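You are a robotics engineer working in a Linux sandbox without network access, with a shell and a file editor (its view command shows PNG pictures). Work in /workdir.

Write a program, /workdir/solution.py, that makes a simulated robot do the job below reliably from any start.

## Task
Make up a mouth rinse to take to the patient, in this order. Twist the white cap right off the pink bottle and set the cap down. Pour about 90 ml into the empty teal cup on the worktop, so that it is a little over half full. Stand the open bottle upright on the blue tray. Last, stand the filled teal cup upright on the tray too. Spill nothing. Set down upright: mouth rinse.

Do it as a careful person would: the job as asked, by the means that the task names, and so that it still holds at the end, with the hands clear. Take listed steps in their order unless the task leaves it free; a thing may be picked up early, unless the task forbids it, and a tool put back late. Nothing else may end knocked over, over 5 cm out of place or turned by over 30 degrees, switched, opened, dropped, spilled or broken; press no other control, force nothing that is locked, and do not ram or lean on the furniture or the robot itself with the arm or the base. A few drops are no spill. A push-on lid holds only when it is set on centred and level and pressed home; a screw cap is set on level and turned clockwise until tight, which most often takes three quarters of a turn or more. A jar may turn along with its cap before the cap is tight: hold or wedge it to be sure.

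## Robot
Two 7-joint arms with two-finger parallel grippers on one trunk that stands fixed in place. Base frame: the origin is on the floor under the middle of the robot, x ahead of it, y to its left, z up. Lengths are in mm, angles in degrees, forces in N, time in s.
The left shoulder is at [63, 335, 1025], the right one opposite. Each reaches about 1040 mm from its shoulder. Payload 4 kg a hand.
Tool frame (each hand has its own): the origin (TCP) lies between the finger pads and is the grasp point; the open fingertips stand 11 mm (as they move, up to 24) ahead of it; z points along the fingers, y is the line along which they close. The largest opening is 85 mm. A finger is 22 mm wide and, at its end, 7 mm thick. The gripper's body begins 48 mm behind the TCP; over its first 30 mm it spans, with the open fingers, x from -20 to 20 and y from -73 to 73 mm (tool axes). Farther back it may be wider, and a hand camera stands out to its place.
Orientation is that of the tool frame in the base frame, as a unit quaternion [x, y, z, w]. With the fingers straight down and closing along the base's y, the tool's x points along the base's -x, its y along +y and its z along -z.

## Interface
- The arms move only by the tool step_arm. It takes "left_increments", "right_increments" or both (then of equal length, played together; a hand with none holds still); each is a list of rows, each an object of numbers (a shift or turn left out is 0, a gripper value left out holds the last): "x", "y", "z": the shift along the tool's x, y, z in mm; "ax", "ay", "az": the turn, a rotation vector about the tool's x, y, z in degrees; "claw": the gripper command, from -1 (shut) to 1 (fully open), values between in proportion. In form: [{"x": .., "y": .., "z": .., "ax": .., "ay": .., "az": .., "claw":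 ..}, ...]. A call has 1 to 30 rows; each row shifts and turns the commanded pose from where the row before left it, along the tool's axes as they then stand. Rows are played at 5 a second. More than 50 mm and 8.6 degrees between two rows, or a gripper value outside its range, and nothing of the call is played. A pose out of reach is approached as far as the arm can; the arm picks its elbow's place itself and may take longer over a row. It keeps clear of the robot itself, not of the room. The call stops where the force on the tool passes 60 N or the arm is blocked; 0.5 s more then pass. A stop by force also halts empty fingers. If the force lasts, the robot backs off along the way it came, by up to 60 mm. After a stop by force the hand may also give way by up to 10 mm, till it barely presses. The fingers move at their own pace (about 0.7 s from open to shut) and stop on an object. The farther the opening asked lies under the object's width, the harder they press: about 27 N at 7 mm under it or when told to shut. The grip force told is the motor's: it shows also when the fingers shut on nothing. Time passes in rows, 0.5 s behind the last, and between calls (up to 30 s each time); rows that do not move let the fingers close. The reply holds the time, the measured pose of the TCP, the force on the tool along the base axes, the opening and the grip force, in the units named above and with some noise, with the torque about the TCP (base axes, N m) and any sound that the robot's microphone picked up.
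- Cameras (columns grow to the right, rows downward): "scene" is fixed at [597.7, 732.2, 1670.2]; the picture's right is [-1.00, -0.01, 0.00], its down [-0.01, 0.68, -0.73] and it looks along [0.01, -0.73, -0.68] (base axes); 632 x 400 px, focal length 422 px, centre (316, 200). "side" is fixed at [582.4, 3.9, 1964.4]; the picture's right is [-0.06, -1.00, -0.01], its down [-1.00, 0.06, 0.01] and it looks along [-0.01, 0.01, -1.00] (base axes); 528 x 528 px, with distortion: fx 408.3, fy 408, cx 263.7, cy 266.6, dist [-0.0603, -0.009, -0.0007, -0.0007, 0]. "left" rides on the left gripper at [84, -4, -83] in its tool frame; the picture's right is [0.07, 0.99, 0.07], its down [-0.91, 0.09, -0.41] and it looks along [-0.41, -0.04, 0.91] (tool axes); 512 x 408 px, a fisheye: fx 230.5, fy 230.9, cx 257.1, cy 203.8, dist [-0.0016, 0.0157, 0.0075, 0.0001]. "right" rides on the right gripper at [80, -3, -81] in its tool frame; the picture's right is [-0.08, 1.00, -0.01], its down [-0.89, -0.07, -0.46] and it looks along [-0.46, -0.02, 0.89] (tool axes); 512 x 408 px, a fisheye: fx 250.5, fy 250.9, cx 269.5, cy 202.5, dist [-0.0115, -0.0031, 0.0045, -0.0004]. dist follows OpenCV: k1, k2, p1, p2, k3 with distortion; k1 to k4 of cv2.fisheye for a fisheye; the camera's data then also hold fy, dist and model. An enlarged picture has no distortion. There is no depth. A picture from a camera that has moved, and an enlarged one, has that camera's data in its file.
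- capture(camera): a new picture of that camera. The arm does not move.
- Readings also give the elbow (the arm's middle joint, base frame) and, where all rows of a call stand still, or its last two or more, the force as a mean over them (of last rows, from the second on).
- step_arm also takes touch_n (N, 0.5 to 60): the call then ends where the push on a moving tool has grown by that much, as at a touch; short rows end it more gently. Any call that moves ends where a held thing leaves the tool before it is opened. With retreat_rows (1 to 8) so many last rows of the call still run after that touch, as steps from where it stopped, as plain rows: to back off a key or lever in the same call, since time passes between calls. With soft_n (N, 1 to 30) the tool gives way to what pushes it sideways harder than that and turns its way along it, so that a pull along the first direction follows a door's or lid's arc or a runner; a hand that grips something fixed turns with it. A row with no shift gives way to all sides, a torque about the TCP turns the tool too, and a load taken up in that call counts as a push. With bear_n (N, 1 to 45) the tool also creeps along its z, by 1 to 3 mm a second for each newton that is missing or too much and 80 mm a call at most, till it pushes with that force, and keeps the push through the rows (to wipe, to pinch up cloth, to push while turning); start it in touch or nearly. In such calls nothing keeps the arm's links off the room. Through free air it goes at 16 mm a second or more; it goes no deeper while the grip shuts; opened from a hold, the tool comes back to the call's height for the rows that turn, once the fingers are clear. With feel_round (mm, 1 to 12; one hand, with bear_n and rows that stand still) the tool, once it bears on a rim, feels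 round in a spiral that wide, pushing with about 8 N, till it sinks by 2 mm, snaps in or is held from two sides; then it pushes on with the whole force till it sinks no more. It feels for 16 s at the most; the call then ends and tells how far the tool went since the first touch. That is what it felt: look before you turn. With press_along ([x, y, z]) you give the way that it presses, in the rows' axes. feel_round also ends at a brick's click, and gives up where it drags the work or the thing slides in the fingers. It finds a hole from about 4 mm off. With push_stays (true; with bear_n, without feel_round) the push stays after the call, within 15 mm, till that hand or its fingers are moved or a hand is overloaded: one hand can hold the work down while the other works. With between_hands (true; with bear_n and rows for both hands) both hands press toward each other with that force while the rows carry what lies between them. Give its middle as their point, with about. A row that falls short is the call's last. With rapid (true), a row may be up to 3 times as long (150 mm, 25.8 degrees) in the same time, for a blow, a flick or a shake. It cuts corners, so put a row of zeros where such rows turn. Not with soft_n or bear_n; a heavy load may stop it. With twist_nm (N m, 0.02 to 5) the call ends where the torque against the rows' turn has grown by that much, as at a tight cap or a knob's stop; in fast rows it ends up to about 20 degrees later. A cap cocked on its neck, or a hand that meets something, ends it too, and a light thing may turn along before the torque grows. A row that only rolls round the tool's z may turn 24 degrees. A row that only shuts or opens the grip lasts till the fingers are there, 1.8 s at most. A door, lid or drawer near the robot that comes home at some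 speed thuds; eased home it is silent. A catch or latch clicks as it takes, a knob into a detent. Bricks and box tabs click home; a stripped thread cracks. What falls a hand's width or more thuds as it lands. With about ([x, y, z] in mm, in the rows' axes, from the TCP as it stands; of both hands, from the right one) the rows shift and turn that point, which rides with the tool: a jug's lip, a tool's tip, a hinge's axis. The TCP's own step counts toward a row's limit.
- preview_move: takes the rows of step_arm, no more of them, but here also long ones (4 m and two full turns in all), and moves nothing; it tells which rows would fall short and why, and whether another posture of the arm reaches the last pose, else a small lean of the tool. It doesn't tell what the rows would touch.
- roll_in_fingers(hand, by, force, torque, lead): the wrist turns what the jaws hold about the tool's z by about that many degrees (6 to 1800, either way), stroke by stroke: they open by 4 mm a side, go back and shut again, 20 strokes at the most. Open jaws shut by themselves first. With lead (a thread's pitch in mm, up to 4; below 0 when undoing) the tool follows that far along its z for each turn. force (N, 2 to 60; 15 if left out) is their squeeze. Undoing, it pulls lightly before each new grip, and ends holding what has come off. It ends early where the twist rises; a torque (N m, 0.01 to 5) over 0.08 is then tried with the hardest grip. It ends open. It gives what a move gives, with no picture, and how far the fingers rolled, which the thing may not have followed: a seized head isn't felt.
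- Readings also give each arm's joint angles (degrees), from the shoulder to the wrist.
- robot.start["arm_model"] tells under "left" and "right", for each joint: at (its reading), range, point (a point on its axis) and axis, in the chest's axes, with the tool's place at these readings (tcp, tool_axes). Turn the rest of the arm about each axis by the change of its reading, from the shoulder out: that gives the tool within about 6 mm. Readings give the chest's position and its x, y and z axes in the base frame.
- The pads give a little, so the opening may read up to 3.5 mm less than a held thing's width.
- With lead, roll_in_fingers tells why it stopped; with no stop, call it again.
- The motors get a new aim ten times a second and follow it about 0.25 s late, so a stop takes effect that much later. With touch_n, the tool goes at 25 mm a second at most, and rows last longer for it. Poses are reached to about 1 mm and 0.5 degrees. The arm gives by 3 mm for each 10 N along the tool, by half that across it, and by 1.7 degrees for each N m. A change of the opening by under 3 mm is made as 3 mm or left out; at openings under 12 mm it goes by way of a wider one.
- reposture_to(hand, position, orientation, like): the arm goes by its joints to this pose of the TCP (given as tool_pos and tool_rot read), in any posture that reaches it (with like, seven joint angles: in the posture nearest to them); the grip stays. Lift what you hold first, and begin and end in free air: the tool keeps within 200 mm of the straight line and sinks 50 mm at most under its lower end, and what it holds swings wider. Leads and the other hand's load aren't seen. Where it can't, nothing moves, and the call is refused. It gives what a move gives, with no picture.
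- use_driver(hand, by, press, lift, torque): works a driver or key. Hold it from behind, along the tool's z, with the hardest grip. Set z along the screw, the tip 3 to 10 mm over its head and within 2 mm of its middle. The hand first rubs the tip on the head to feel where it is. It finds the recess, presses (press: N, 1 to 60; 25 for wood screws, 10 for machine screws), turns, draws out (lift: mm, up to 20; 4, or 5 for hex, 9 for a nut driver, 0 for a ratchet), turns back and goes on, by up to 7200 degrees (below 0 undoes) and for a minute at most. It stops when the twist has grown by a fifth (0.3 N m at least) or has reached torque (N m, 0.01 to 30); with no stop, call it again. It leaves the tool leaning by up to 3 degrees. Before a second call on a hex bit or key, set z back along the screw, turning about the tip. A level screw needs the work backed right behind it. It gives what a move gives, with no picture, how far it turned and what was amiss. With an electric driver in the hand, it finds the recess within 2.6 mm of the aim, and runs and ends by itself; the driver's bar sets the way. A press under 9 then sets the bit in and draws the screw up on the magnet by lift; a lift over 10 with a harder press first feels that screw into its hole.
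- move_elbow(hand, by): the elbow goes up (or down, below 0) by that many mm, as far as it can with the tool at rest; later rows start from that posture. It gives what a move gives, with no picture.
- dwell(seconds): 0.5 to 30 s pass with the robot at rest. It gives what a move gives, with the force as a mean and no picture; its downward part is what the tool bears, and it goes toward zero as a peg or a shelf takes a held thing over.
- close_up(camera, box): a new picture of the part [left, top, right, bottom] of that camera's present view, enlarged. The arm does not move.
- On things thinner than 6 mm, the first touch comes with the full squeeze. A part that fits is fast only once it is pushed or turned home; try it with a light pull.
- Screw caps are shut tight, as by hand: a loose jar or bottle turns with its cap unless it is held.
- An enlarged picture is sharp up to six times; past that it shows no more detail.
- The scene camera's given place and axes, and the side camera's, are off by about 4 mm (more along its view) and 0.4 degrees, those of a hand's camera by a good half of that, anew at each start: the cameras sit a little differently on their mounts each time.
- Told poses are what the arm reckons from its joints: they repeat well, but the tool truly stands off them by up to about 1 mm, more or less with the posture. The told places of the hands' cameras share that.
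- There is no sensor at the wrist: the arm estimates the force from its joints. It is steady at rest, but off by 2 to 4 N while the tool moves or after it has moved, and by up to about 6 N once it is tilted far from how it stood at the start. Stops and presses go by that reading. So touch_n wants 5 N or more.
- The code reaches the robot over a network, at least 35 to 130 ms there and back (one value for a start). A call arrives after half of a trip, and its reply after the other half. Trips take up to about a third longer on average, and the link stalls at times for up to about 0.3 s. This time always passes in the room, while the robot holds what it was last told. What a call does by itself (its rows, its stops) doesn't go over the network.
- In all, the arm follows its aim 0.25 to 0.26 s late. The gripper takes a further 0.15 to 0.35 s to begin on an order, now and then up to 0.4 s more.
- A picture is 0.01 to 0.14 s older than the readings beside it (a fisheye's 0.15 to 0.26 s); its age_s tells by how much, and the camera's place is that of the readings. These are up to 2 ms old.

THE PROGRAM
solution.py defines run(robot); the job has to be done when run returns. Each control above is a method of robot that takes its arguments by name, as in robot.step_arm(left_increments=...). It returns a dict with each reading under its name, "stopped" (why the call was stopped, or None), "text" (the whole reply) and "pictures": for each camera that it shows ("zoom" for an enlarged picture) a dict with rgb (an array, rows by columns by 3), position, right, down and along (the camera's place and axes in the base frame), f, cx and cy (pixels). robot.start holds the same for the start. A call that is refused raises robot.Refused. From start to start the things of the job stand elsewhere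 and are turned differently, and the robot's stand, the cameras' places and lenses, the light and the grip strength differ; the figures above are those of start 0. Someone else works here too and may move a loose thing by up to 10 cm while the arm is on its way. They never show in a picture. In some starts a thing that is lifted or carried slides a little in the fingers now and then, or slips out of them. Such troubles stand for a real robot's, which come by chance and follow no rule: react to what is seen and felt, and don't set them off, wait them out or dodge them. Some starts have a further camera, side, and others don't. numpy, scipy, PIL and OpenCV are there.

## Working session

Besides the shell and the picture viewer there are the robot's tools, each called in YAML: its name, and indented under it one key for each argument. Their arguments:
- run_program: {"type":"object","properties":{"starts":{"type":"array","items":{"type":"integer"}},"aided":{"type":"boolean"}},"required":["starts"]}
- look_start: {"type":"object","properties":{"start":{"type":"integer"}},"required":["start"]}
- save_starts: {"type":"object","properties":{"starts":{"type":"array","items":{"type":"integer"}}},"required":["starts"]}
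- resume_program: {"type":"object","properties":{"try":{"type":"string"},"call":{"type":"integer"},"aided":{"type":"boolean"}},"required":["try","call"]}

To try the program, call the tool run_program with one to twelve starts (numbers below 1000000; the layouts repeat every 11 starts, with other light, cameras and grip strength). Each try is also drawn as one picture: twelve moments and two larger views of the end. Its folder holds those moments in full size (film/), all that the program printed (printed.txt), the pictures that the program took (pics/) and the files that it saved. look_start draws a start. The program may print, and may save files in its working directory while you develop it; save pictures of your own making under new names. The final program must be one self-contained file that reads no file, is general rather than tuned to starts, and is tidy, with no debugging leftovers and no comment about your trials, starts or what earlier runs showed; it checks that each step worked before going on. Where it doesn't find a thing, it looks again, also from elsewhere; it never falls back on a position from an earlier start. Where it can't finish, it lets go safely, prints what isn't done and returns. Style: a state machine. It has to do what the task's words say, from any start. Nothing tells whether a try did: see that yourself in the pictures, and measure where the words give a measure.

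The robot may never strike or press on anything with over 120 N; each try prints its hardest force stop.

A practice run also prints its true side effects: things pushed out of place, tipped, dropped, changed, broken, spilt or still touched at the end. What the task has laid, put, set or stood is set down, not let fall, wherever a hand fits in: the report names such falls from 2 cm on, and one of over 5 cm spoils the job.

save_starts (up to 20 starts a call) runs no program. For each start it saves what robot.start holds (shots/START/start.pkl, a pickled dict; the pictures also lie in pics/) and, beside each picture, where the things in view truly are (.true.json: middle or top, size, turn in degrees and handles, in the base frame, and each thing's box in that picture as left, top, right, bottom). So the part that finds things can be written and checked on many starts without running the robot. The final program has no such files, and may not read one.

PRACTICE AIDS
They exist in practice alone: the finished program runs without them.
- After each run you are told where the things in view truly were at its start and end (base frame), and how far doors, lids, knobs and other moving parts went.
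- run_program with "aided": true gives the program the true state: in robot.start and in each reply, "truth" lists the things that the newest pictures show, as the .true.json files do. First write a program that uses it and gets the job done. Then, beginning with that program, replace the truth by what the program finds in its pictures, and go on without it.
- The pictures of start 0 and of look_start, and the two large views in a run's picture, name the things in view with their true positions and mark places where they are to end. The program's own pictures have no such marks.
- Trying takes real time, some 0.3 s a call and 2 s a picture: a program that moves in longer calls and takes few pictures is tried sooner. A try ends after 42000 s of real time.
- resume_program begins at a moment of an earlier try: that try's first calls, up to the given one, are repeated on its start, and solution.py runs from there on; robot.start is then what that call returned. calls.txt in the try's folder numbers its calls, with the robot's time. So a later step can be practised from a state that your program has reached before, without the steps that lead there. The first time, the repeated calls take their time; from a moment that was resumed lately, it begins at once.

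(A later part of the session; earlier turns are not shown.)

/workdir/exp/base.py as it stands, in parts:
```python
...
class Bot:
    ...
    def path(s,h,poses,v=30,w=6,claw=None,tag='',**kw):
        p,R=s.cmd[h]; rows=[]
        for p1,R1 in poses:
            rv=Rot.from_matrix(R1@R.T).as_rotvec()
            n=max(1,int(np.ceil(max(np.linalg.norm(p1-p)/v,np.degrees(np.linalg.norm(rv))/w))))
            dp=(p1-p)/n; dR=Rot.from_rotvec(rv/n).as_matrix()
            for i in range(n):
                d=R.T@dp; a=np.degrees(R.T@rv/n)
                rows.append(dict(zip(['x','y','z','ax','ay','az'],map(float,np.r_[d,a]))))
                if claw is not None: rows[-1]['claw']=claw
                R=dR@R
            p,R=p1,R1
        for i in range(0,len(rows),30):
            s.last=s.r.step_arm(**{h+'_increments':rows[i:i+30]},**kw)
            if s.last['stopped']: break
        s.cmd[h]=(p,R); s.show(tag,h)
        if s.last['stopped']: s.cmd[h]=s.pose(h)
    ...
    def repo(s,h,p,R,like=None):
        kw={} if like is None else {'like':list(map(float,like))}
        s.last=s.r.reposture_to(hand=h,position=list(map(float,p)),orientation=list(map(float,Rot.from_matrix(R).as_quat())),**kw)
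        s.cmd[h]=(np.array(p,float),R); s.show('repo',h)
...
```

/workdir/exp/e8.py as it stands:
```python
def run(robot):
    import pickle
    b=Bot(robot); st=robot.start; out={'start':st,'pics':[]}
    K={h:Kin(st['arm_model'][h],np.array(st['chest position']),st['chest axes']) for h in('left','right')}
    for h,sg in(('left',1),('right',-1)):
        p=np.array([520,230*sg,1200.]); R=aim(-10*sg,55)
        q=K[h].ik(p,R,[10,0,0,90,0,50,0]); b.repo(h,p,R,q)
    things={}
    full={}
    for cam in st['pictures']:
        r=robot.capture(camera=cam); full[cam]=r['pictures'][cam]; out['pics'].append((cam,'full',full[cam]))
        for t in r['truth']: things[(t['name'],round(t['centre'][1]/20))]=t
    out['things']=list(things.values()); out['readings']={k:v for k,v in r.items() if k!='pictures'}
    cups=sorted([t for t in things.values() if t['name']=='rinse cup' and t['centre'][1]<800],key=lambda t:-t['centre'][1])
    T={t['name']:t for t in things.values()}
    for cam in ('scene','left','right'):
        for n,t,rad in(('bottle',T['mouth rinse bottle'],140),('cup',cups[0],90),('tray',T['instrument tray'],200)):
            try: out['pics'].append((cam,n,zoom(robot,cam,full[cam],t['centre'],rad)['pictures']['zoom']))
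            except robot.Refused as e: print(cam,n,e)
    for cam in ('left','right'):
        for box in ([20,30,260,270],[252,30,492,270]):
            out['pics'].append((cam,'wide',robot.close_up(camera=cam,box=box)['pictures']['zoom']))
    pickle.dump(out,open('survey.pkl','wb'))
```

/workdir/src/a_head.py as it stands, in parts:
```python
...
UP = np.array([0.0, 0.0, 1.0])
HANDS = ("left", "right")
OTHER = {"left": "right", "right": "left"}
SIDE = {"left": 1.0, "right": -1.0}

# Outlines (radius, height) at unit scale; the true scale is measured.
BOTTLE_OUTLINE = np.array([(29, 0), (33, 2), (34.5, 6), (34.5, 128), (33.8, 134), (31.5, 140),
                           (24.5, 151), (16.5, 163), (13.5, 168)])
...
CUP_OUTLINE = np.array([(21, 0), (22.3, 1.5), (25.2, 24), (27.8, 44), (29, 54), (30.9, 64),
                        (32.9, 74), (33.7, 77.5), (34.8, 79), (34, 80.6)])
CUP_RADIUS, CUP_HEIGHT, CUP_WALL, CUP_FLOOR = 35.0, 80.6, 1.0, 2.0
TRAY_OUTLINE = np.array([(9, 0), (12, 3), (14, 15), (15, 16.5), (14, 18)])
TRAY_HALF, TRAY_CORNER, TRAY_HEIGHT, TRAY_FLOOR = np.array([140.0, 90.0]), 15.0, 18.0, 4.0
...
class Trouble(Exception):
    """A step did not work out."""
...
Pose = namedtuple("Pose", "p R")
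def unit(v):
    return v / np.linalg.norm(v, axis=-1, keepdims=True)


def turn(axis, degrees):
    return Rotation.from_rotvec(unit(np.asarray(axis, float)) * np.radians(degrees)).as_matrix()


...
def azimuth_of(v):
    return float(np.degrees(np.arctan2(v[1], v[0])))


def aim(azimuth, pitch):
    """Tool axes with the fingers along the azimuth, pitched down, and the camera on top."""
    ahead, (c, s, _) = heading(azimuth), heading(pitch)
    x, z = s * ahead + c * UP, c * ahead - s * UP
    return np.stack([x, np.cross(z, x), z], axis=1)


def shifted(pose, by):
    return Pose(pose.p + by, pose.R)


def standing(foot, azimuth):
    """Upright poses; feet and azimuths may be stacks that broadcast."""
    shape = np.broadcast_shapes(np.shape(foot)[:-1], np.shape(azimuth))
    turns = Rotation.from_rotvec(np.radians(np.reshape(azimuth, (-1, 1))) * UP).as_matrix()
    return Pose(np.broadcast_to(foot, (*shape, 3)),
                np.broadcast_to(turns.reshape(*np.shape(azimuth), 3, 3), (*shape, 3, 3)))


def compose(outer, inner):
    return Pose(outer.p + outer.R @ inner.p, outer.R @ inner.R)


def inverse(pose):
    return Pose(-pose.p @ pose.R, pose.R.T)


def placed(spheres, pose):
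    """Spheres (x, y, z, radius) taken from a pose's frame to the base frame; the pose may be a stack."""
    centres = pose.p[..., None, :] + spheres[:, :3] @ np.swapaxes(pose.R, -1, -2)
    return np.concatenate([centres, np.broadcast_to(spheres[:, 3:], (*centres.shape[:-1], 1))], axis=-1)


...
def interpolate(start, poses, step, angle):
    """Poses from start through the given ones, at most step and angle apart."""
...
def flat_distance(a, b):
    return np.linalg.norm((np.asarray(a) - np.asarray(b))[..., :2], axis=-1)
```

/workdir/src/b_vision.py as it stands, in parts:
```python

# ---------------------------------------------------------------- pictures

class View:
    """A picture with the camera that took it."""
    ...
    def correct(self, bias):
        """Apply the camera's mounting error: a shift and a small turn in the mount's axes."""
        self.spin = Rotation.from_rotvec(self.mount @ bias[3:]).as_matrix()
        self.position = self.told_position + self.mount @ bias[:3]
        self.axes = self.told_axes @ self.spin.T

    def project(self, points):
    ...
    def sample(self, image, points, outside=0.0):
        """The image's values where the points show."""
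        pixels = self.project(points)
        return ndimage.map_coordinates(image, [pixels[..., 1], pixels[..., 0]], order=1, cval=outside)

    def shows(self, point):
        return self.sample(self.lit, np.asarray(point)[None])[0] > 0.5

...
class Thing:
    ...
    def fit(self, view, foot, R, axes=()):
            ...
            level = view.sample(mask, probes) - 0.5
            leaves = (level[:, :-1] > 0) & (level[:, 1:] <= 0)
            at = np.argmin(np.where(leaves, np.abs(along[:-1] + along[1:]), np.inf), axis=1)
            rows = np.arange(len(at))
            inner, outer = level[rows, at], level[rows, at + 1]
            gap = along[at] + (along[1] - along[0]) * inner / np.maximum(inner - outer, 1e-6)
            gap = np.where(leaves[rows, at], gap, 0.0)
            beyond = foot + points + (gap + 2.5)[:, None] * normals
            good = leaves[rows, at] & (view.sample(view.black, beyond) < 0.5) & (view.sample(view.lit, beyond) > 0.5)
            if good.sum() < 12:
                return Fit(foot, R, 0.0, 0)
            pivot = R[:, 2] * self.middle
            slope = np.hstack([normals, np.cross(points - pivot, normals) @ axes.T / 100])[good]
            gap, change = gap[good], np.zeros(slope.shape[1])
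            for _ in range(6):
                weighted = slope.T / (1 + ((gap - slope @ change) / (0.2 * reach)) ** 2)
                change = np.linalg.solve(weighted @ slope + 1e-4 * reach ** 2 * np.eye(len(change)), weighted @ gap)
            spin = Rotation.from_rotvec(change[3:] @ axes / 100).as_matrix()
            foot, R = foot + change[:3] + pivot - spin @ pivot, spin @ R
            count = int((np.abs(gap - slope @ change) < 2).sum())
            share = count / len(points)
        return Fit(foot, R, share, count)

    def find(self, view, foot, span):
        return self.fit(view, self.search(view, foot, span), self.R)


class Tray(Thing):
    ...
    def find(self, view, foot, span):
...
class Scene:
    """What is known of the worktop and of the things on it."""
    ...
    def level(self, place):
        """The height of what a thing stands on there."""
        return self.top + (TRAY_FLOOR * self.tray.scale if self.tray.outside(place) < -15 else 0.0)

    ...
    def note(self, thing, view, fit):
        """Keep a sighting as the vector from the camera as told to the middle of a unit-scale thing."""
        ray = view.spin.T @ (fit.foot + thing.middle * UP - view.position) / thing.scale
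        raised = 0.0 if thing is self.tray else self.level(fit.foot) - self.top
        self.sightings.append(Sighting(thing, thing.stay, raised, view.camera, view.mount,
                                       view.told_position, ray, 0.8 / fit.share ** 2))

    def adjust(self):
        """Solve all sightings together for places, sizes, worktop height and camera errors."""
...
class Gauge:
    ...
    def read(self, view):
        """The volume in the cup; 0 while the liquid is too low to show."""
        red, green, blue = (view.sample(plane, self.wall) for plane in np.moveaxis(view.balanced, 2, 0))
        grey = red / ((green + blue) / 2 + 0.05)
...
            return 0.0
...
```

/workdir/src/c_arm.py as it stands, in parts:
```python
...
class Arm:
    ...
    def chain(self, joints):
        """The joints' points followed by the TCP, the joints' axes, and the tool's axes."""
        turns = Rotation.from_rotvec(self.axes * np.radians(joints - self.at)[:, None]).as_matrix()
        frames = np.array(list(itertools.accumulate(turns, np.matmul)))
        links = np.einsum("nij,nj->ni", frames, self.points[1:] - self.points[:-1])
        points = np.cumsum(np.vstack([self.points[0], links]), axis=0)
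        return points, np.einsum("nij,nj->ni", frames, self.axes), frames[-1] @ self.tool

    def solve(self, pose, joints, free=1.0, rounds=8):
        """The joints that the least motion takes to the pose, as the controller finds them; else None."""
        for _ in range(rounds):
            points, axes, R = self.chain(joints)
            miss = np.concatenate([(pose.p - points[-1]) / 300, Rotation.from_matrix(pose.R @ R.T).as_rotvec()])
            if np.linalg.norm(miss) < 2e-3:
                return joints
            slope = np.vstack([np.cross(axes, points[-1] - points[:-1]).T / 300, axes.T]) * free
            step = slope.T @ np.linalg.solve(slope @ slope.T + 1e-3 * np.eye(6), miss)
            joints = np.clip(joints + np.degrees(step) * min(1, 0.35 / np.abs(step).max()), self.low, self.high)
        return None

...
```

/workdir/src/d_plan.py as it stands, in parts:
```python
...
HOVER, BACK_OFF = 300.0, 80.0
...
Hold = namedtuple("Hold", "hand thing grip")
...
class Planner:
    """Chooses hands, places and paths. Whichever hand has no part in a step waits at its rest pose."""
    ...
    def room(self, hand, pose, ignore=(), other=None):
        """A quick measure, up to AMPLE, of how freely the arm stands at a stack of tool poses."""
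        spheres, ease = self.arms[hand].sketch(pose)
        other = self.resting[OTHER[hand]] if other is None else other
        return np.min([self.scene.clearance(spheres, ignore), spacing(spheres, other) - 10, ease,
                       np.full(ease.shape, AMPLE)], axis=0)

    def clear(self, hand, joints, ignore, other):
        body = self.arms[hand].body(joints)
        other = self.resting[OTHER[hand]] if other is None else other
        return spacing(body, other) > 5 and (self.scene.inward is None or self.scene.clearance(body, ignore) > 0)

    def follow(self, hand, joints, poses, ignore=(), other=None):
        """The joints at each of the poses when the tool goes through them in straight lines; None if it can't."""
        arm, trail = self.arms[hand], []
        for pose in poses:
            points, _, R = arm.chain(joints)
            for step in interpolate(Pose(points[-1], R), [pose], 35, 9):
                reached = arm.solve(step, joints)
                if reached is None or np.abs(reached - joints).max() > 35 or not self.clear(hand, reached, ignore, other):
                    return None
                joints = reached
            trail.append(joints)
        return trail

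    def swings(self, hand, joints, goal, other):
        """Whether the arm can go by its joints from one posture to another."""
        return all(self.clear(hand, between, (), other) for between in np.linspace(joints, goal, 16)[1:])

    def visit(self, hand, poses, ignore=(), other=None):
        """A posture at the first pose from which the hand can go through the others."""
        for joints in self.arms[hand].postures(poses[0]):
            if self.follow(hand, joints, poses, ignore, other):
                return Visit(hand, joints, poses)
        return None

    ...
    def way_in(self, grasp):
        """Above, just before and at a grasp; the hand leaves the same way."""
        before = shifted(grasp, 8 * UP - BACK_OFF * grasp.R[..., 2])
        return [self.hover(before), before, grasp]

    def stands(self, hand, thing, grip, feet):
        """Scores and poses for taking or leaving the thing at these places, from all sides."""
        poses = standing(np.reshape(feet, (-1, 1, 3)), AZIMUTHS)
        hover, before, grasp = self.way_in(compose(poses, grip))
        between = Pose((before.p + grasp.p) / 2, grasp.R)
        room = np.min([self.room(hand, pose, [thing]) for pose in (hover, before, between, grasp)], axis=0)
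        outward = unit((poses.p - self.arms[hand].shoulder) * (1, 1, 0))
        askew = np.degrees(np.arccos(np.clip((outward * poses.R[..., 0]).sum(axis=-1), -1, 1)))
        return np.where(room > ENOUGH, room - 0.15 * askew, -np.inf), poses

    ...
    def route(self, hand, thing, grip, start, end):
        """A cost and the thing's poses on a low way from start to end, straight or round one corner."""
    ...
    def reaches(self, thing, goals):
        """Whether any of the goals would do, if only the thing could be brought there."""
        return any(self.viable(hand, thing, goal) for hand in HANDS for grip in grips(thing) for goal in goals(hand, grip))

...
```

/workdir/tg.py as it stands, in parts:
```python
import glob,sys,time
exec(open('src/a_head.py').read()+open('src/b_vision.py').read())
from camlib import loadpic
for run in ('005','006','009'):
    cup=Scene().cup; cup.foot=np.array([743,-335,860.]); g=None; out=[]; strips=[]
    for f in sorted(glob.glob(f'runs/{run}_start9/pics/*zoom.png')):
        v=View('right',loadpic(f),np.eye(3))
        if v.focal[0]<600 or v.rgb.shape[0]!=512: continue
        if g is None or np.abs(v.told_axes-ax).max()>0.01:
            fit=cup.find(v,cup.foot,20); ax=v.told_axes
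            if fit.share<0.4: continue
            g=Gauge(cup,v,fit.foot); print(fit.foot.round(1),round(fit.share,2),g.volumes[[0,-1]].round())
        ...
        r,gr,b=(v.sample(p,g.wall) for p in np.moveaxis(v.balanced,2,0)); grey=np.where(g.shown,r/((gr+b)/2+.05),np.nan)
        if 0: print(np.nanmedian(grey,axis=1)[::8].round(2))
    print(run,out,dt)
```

View /workdir/viz/b.png

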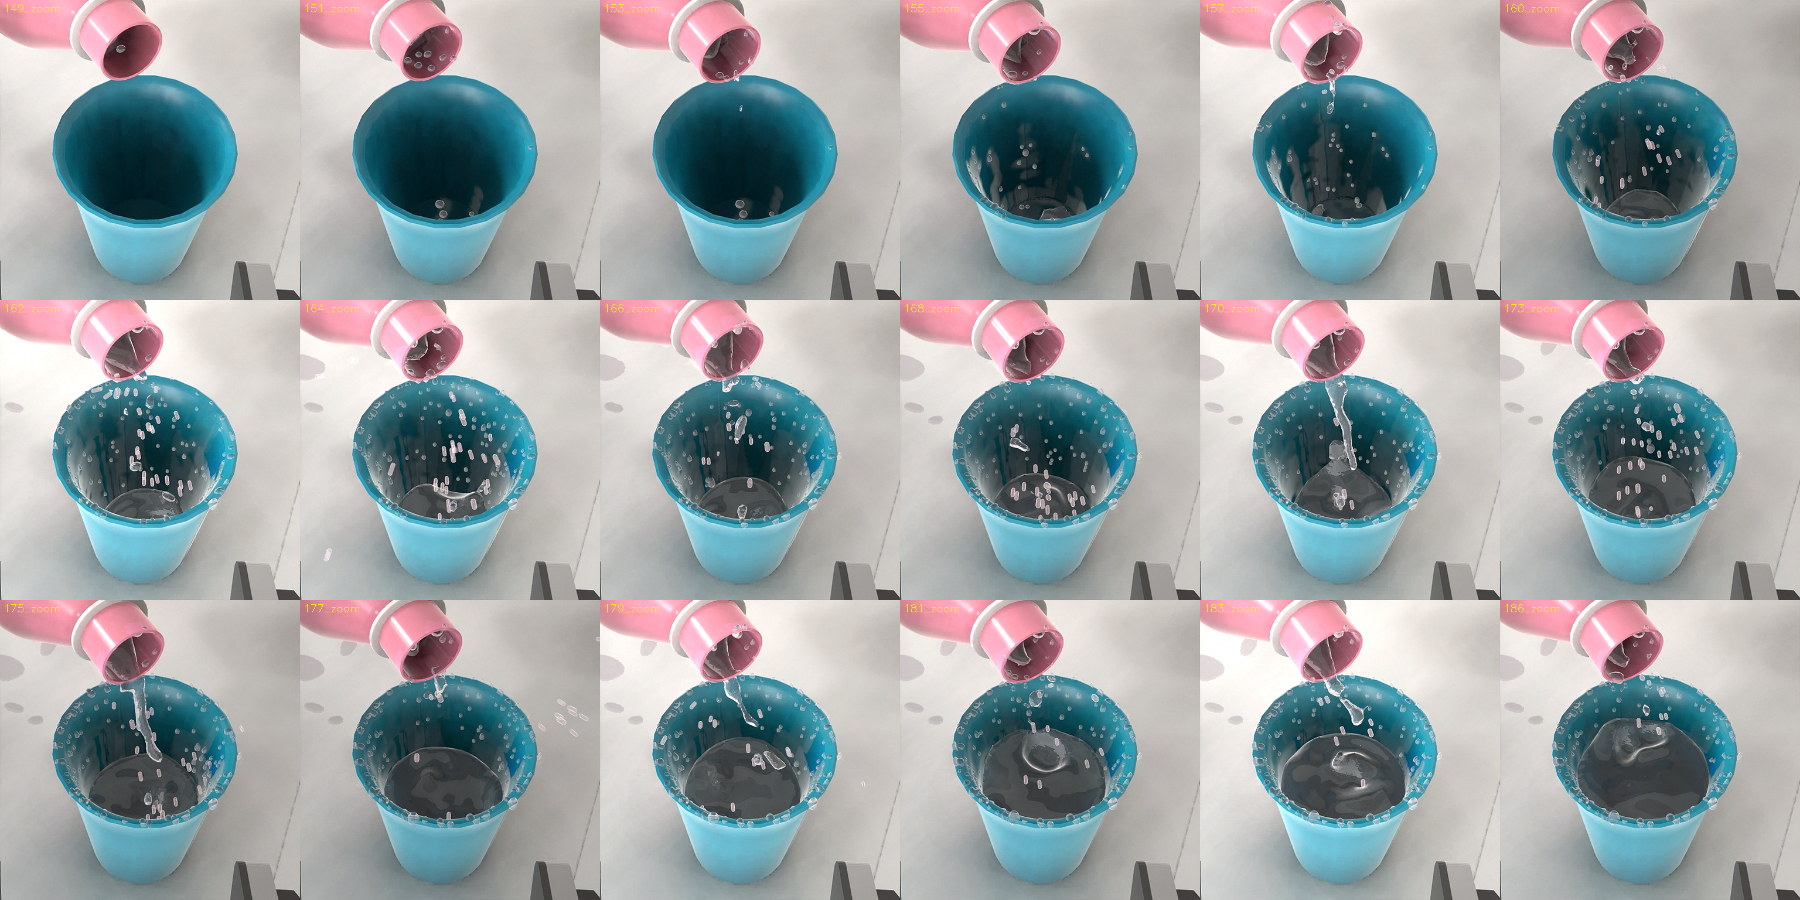

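```bash
cd /workdir
python - <<'E'
s=open('/workdir/src/b_vision.py').read()
old=s[s.index("        usable = self.shown & (grey < 1.15)"):]
new='''        hidden = ~self.shown | (grey > 1.15)
        picks = np.arange(len(grey)), (~hidden).sum(axis=1) // 3
        grey, red = (np.sort(np.where(hidden, 1.0, values), axis=1)[picks] for values in (grey, red))
        wet = np.cumsum(np.clip(10 * (grey - 0.5), -1, 1))
        if wet.max() < 1.5:
            return 0.0
        edge = -ndimage.gaussian_filter1d(grey + 0.5 * np.log(red + 0.08), 2.5, order=1, mode="nearest")
        return float(self.volumes[np.argmax(edge[:np.argmax(wet) + 4])])
'''
s=s.replace(old,new)
open('/workdir/src/b_vision.py','w').write(s)
s=open('/workdir/tg.py').read()
s=s.replace("if run=='009': print","if 0: print")
open('/workdir/tg.py','w').write(s)
E
python tg.py
```

```text
[ 742.7 -335.8  860.1] 0.8 [  1. 166.]
005 [0.0, 0.0, 0.0, 0.0, 0.0, 0.0, 0.0, 0.0, 0.0, 0.0, 0.0, 0.0, 0.0, 0.0, 0.0, 13.6, 19.3, 10.4, 12.0, 20.1, 26.9, 30.4, 36.7, 52.1, 58.3, 67.8, 81.1, 95.3, 89.3, 107.7] 0.005522012710571289
[ 743.6 -335.4  859.2] 0.84 [  1. 166.]
[ 738.2 -343.7  856.5] 0.91 [  9. 166.]
006 [108.9, 114.2, 114.2, 114.2, 115.5] 0.001409769058227539
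[ 742.9 -335.7  860.1] 0.76 [  1. 166.]
009 [0.0, 0.0, 0.0, 6.6, 22.6, 18.4, 37.7, 58.3, 78.9, 100.1, 115.5, 115.5] 0.0058825016021728516
```

```bash
cd /workdir
cat > src/e_rig.py <<'E'

# ---------------------------------------------------------------- controls

class Rig:
    """The robot's controls, spoken to in poses of the base frame."""

    def __init__(self, robot):
        self.robot, self.readings = robot, dict(robot.start)
        self.arms = {hand: Arm(hand, robot.start) for hand in HANDS}
        self.first = {hand: self.pose(hand) for hand in HANDS}
        self.fixed = [camera for camera in robot.start["pictures"] if camera not in HANDS]

    def call(self, control, **arguments):
        try:
            reply = getattr(self.robot, control)(**arguments)
        except self.robot.Refused as refusal:
            raise Trouble(f"{control} was refused: {refusal}") from None
        self.readings.update(reply)
        for hand, arm in self.arms.items():
            arm.joints = np.array(self.readings[f"{hand}_joint angles"])
        return reply

    @property
    def time(self):
        return self.readings["time_s"]

    def pose(self, hand):
        return Pose(np.array(self.readings[f"{hand}_tool_pos"]),
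                    Rotation.from_quat(self.readings[f"{hand}_tool_rot"]).as_matrix())

    def width(self, hand):
        return self.readings[f"{hand}_width"]

    def body(self, hand):
        return self.arms[hand].body(self.arms[hand].joints)

    def rows(self, hand, rows, **options):
        """Play rows; returns why they were stopped, if they were."""
        for first in range(0, len(rows), 30):
            stopped = self.call("step_arm", **{f"{hand}_increments": rows[first:first + 30]}, **options)["stopped"]
            if stopped:
                return stopped
        return None

    def play(self, hand, poses, step=30, angle=7, settle=True, **options):
        """Go through the poses at so many mm and degrees a row; returns why it was stopped, if it was."""
        path, rows = [self.pose(hand)], []
        path += interpolate(path[0], poses, step, angle)
        for before, after in zip(path, path[1:]):
            change = compose(inverse(before), after)
            values = (*change.p, *Rotation.from_matrix(change.R).as_rotvec(degrees=True))
            rows.append(dict(zip(("x", "y", "z", "ax", "ay", "az"), map(float, values))))
        return self.rows(hand, rows + [{}] * settle, **options)

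    def move(self, hand, poses, step=30, angle=7, **options):
        stopped = self.play(hand, poses, step, angle, **options)
        if stopped:
            raise Trouble(f"the {hand} hand was stopped: {stopped}")
        if not near(self.pose(hand), poses[-1], 15, 5):
            raise Trouble(f"the {hand} hand fell short")

    def reposture(self, hand, pose, joints):
        reply = self.call("reposture_to", hand=hand, position=pose.p.tolist(), like=joints.tolist(),
                          orientation=Rotation.from_matrix(pose.R).as_quat().tolist())
        if reply["stopped"] or not near(self.pose(hand), pose, 15, 5):
            raise Trouble(f"the {hand} arm did not reach its posture")

    def grip(self, hand, width, wait=1):
        """Drive the fingers to an opening; returns the grip force."""
        self.rows(hand, [{"claw": float(np.clip(2 * width / FULLY_OPEN - 1, -1, 1))}] + [{}] * wait)
        return self.readings[f"{hand}_grip_force"]

    def view(self, camera, picture):
        return View(camera, picture, self.pose(camera).R if camera in HANDS else np.eye(3), self.time)

    def capture(self, camera):
        return self.view(camera, self.call("capture", camera=camera)["pictures"][camera])

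    def close_up(self, camera, point, radius):
        """An enlarged view round a point; None if that lies outside the camera's view."""
        whole = self.view(camera, self.robot.start["pictures"][camera])
        if camera in HANDS:
            point = compose(self.first[camera], compose(inverse(self.pose(camera)), Pose(point, np.eye(3)))).p
        if not whole.shows(point):
            return None
        half = whole.focal[0] * np.arctan2(radius, np.linalg.norm(point - whole.position))
        box = np.clip(whole.project(point) + [[-half], [half]], 0, whole.size).astype(int)
        return self.view(camera, self.call("close_up", camera=camera, box=box.ravel().tolist())["pictures"]["zoom"])
E
python - <<'E'
s=open('/workdir/src/a_head.py').read()
s=s.replace('''def placed(spheres''','''def near(pose, other, distance, angle):
    return (np.linalg.norm(pose.p - other.p) < distance
            and Rotation.from_matrix(pose.R.T @ other.R).magnitude() < np.radians(angle))


def placed(spheres''')
s=s.replace('''SIDE = {"left": 1.0, "right": -1.0}
''','''SIDE = {"left": 1.0, "right": -1.0}
FULLY_OPEN = 85.0
DOSE = 90.0
''')
open('/workdir/src/a_head.py','w').write(s)
E
```

```text
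(no output)
```

```bash
cd /workdir && cat > src/f_worker.py <<'E'

# ---------------------------------------------------------------- skills

class Worker:
    """Looks for things, and takes, carries and sets them down."""

    def __init__(self, robot):
        self.rig, self.scene = Rig(robot), Scene()
        self.planner = Planner(self.scene, self.rig.arms)
        self.cameras = [*self.rig.fixed, *HANDS]
        self.hold = None
        self.aloft = False  # whether what is held is off the ground
        self.first_grip = None  # the grip when it was made: (as it was, as the hand's camera saw it)

    # -- looking

    def look(self, camera, point=None, radius=0.0):
        """A view corrected for the camera's mounting error, enlarged round the point unless that is close by."""
        if point is None or camera in HANDS and np.linalg.norm(point - self.rig.pose(camera).p) < 1.5 * radius:
            view = self.rig.capture(camera)
        else:
            view = self.rig.close_up(camera, point, radius)
        if view:
            view.correct(self.scene.bias.get(camera, np.zeros(6)))
        return view

    def spot(self, thing, camera, span):
        """(view, fit, place on the ground) if the camera shows the thing upright near its last place."""
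        view = self.look(camera, thing.foot + thing.height / 2 * UP, max(thing.radius, thing.height / 2) + span)
        fit = view and thing.find(view, thing.foot, span)
        if not fit or fit.share < 0.5:
            return None
        ray = fit.foot + thing.middle * UP - view.position
        stretch = (thing.foot[2] + thing.middle - view.position[2]) / min(ray[2], -1)
        if abs(fit.foot[2] - thing.foot[2]) > 8 + 0.07 * abs(ray[2]):
            return None
        return view, fit, fit.foot + (stretch - 1) * ray * (ray[2] < -150)

    def locate(self, thing, cameras, span=130):
        """Measure the thing's place with these cameras, or with the others if they don't show it."""
        found = [seen for camera in cameras if (seen := self.spot(thing, camera, span))]
        found = found or [seen for camera in self.cameras if (seen := self.spot(thing, camera, 2 * span))]
        if not found:
            raise Trouble(f"the {thing.name} is not to be seen standing upright")
        _, best, place = max(found, key=lambda seen: seen[1].share / np.linalg.norm(seen[2] - seen[0].position))
        thing.stay += flat_distance(place, thing.foot) > 5
        thing.R = best.R
        for view, fit, _ in found:
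            self.scene.note(thing, view, fit)
        self.scene.adjust()

    def confirm(self, thing, cameras, place):
        self.locate(thing, cameras)
        if flat_distance(thing.foot, place) > 14:
            raise Trouble(f"the {thing.name} no longer stands where it stood")

    def glance(self):
        """Look over the things that are not in hand; True if one has been moved."""
        moved = False
        for thing in self.scene.things:
            if not self.hold or thing is not self.hold.thing:
                seen = next(filter(None, (self.spot(thing, camera, 130) for camera in self.cameras)), None)
                if seen and flat_distance(seen[2], thing.foot) > 12:
                    before = thing.foot
                    self.locate(thing, self.cameras)
                    moved |= flat_distance(before, thing.foot) > 10
        return moved

    # -- moving an empty hand

    def travel(self, hand, pose, joints):
        """Go through free air to a pose, in the given posture."""
        arm = self.rig.arms[hand]
        if np.abs(arm.joints - joints).max() < 5:
            return self.rig.move(hand, [pose])
        stops = self.planner.swing(hand, arm.joints, joints, self.rig.body(OTHER[hand]))
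        if stops is None:
            raise Trouble(f"the {hand} arm has no free way")
        for stop in stops:
            self.rig.reposture(hand, arm.pose(stop), stop)
        self.rig.reposture(hand, pose, joints)

    def withdraw(self, hand):
        """Back off and rise over the things."""
        pose = self.rig.pose(hand)
        if self.scene.inward is not None and pose.p[2] < self.scene.top + HOVER - 20:
            self.rig.play(hand, self.planner.way_out(hand, pose, self.rig.body(OTHER[hand])), 22)

    def park(self, hand):
        if not near(self.rig.pose(hand), self.planner.rest[hand], 15, 5):
            self.withdraw(hand)
            self.travel(hand, self.planner.rest[hand], self.planner.rest_joints[hand])

    def park_both(self):
        """The hand that is farther out on its own side makes way first."""
        for hand in sorted(HANDS, key=lambda hand: -SIDE[hand] * self.rig.pose(hand).p[1]):
            self.park(hand)

    # -- holding

    def seen_grip(self, hand, thing, grip):
        """The grip as the hand's own camera shows it; None if the thing is not between the fingers."""
        tool = self.rig.pose(hand)
        fit = thing.fit(self.look(hand), *compose(tool, inverse(grip)), axes=tool.R[:, 1])
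        return compose(inverse(Pose(fit.foot, fit.R)), tool) if fit.share > 0.5 else None

    def close_on_cup(self, hand, height):
        """Close by steps till the thin wall is pressed just enough."""
        cup = self.scene.cup
        opening = 2 * cup.scale * np.interp(height / cup.scale + 9, CUP_OUTLINE[:, 1], CUP_OUTLINE[:, 0]) - 0.5
        for _ in range(4):
            force = self.rig.grip(hand, opening, 2)
            if force > 0.7 * CUP_SQUEEZE:
                return True
            opening -= max(3.05, (CUP_SQUEEZE - force) / CUP_STIFFNESS)
        return False

    def take(self, thing, leg):
        rig, hand = self.rig, leg.hand

        def way():
            return self.planner.way_in(compose(Pose(thing.foot, leg.start.R), leg.grip))

        self.park(OTHER[hand])
        rig.grip(hand, FULLY_OPEN)
        self.travel(hand, way()[0], leg.joints)
        self.confirm(thing, [hand], leg.start.p)
        rig.move(hand, way()[1:2], 25)
        self.confirm(thing, [hand], leg.start.p)
        rig.move(hand, way()[1:], 14)
        seen = self.seen_grip(hand, thing, leg.grip)
        if not seen or not near(seen, leg.grip, 12, 15):
            raise Trouble(f"the {thing.name} is not between the fingers")
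        if thing is self.scene.cup:
            gripped = self.close_on_cup(hand, leg.grip.p[2])
        else:
            gripped = rig.grip(hand, 0, 2) > 10 and abs(rig.width(hand) - 2 * thing.radius) < 8
        self.hold, thing.R = Hold(hand, thing, leg.grip), leg.start.R
        self.first_grip = leg.grip, self.seen_grip(hand, thing, leg.grip) or seen
        if not gripped:
            raise Trouble(f"the fingers did not close on the {thing.name}")

    def check_hold(self):
        """Make sure that the thing is still held, and allow for any sliding in the fingers."""
        hand, thing, grip = self.hold
        seen = self.seen_grip(hand, thing, grip)
        if not seen or not self.grips_something(hand):
            raise Trouble(f"the {thing.name} has slipped")
        made, seen_then = self.first_grip
        now = compose(compose(seen, inverse(seen_then)), made)
        if not near(now, grip, 2.5, 2.5):
            self.hold = Hold(hand, thing, now)

    def grips_something(self, hand):
        return self.rig.width(hand) > 20 and self.rig.readings[f"{hand}_grip_force"] > 1

    def bear(self, poses, step=18, angle=4):
        """Take the held thing through poses of its own."""
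        hand, thing, grip = self.hold
        self.aloft = True
        thing.stay += 1
        try:
            self.rig.move(hand, [compose(pose, grip) for pose in poses], step, angle)
        finally:
            thing.foot, thing.R = compose(self.rig.pose(hand), inverse(grip))

    def feel_down(self, hand, pose, beyond, force):
        """Lower the hand to a pose and so far beyond it, till it touches."""
        for _ in range(3):
            before = self.rig.pose(hand).p[2]
            touched = self.rig.play(hand, [shifted(pose, -beyond * UP)], 2.5, settle=False, touch_n=force)
            height = self.rig.pose(hand).p[2]
            if not touched or height < pose.p[2] + 2 or height > before - 2:
                break
        return bool(touched)

    def lower(self):
        """Stand the held thing on what is under it."""
        hand, thing, grip = self.hold
        place = standing(np.array([*thing.foot[:2], self.scene.level(thing.foot)]), azimuth_of(thing.R[:, 0]))
        self.bear([Pose(np.minimum(thing.foot, place.p + 12 * UP), place.R)], 8)
        soft = thing is self.scene.cup
        if not self.feel_down(hand, compose(place, grip), 3 if soft else 12, 5 if soft else 7) and not soft:
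            raise Trouble(f"nothing was felt under the {thing.name}")
        thing.foot, self.aloft = np.array(place.p), False

    def release(self):
        """Let go, draw back and see that the thing stands."""
        hand, thing, _ = self.hold
        self.rig.grip(hand, FULLY_OPEN, 2)
        self.hold, self.aloft = None, False
        thing.foot = np.array([*thing.foot[:2], self.scene.level(thing.foot)])
        thing.R = turn(UP, azimuth_of(thing.R[:, 0]))
        self.withdraw(hand)
        self.locate(thing, [hand])

    def carry(self, thing, leg):
        """Take the thing, unless it is in hand, and bring it over the leg's goal."""
        if not self.hold:
            self.take(thing, leg)
        if leg.route:
            self.bear([Pose(np.array([*thing.foot[:2], leg.route[0].p[2]]), leg.route[0].R)], 8)
            self.check_hold()
            for pose in leg.route[1:]:
                self.bear([pose])
                self.check_hold()
            if self.glance():
                raise Trouble("something has been moved meanwhile")

    def put(self, thing, leg):
        self.carry(thing, leg)
        if self.aloft:
            self.lower()
        self.release()

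    def way_to(self, thing, goals):
        """The last leg to one of the goals, after any change of grip or hand that it needs; None if there is none."""
        planner = self.planner
        self.glance()
        leg = planner.leg(thing, goals, self.hold)
        if leg or not planner.reaches(thing, goals):
            return leg
        if self.hold and not self.aloft and planner.leg(thing, goals):
            self.release()
        else:
            relay = planner.relay(thing, lambda: planner.leg(thing, goals), self.hold)
            if not relay:
                return None
            self.put(thing, relay)
        return planner.leg(thing, goals)
E
python - <<'E'
s=open('/workdir/src/d_plan.py').read()
old=s[s.index("    def swings(self"):s.index("    def visit(self")]
new='''    def swing(self, hand, joints, goal, other):
        """Postures to pass on the way by the joints from one posture to another; None if no way is free."""
        raised = [np.array([0, -back, 0, 0, 0, 0, 0]) + (joints + goal) / 2 for back in (15, 30)]
        rest = self.rest_joints[hand]
        for stops in ([], raised[:1], raised[1:], [rest], [np.array([goal[0], *rest[1:]])], [np.array([joints[0], *rest[1:]])]):
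            way = [joints, *stops, goal]
            if all(self.clear(hand, between, (), other)
                   for a, b in zip(way, way[1:]) for between in np.linspace(a, b, 16)[1:]):
                return stops
        return None

'''
s=s.replace(old,new)
s=s.replace('''    def stands(self''','''    def way_out(self, hand, pose, other):
        """From wherever the empty hand is to over the things."""
        around = [thing for thing in (self.scene.bottle, self.scene.cup) if flat_distance(thing.foot, pose.p) < 65]
        hover, before, _ = self.way_in(pose)
        inward = 100 * unit((self.arms[hand].shoulder - pose.p) * (1, 1, 0))
        ways = [[before, hover], [before, shifted(hover, inward)], [self.hover(pose)]]
        for way in ways if around else ways[::-1]:
            if self.follow(hand, self.arms[hand].joints, way, around, other):
                return way
        return ways[0]

    def outlook(self, hand):
        """A visit over the front edge from which the camera sees what stands beyond the things on its side."""
        scene = self.scene
        along = SIDE[hand] * np.cross(UP, scene.inward)
        wanted = max(thing.foot @ along + thing.radius for thing in scene.things) + 30
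        wanted = min(max(wanted, self.rest[hand].p @ along + 150), wanted + 400)
        for offset in wanted - np.arange(0, 500, 40):
            pose = Pose((scene.front + 20) * scene.inward + offset * along + (scene.top + HOVER + 50) * UP,
                        aim(azimuth_of(scene.inward) - 15 * SIDE[hand], 48))
            visit = self.room(hand, pose) > 25 and self.visit(hand, [pose])
            if visit:
                return visit
        return None

    def stands(self''')
s=s.replace('''            points, _, R = arm.chain(joints)
            for step in interpolate(Pose(points[-1], R), [pose], 35, 9):''','''            for step in interpolate(arm.pose(joints), [pose], 35, 9):''')
open('/workdir/src/d_plan.py','w').write(s)
s=open('/workdir/src/c_arm.py').read()
s=s.replace('''    def solve(self''','''    def pose(self, joints):
        points, _, R = self.chain(joints)
        return Pose(points[-1], R)

    def solve(self''')
open('/workdir/src/c_arm.py','w').write(s)
s=open('/workdir/src/a_head.py').read()
s=s.replace("TRAY_OUTLINE =","CUP_SQUEEZE, CUP_STIFFNESS = 5.0, 1.15  # N, and N for each mm that the fingers close\nTRAY_OUTLINE =")
open('/workdir/src/a_head.py','w').write(s)
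s=open('/workdir/src/b_vision.py').read()
s=s.replace('''            good = leaves[rows, at] & (view.sample(view.black, beyond) < 0.5) & (view.sample(view.lit, beyond) > 0.5)
''','''            in_sight = (view.sample(view.black, beyond) < 0.5) & (view.sample(view.lit, beyond) > 0.5)
            good = leaves[rows, at] & in_sight
''').replace("share = count / len(points)","share = count / max(in_sight.sum(), 0.6 * len(points))")
open('/workdir/src/b_vision.py','w').write(s)
E
```

```text
(no output)
```

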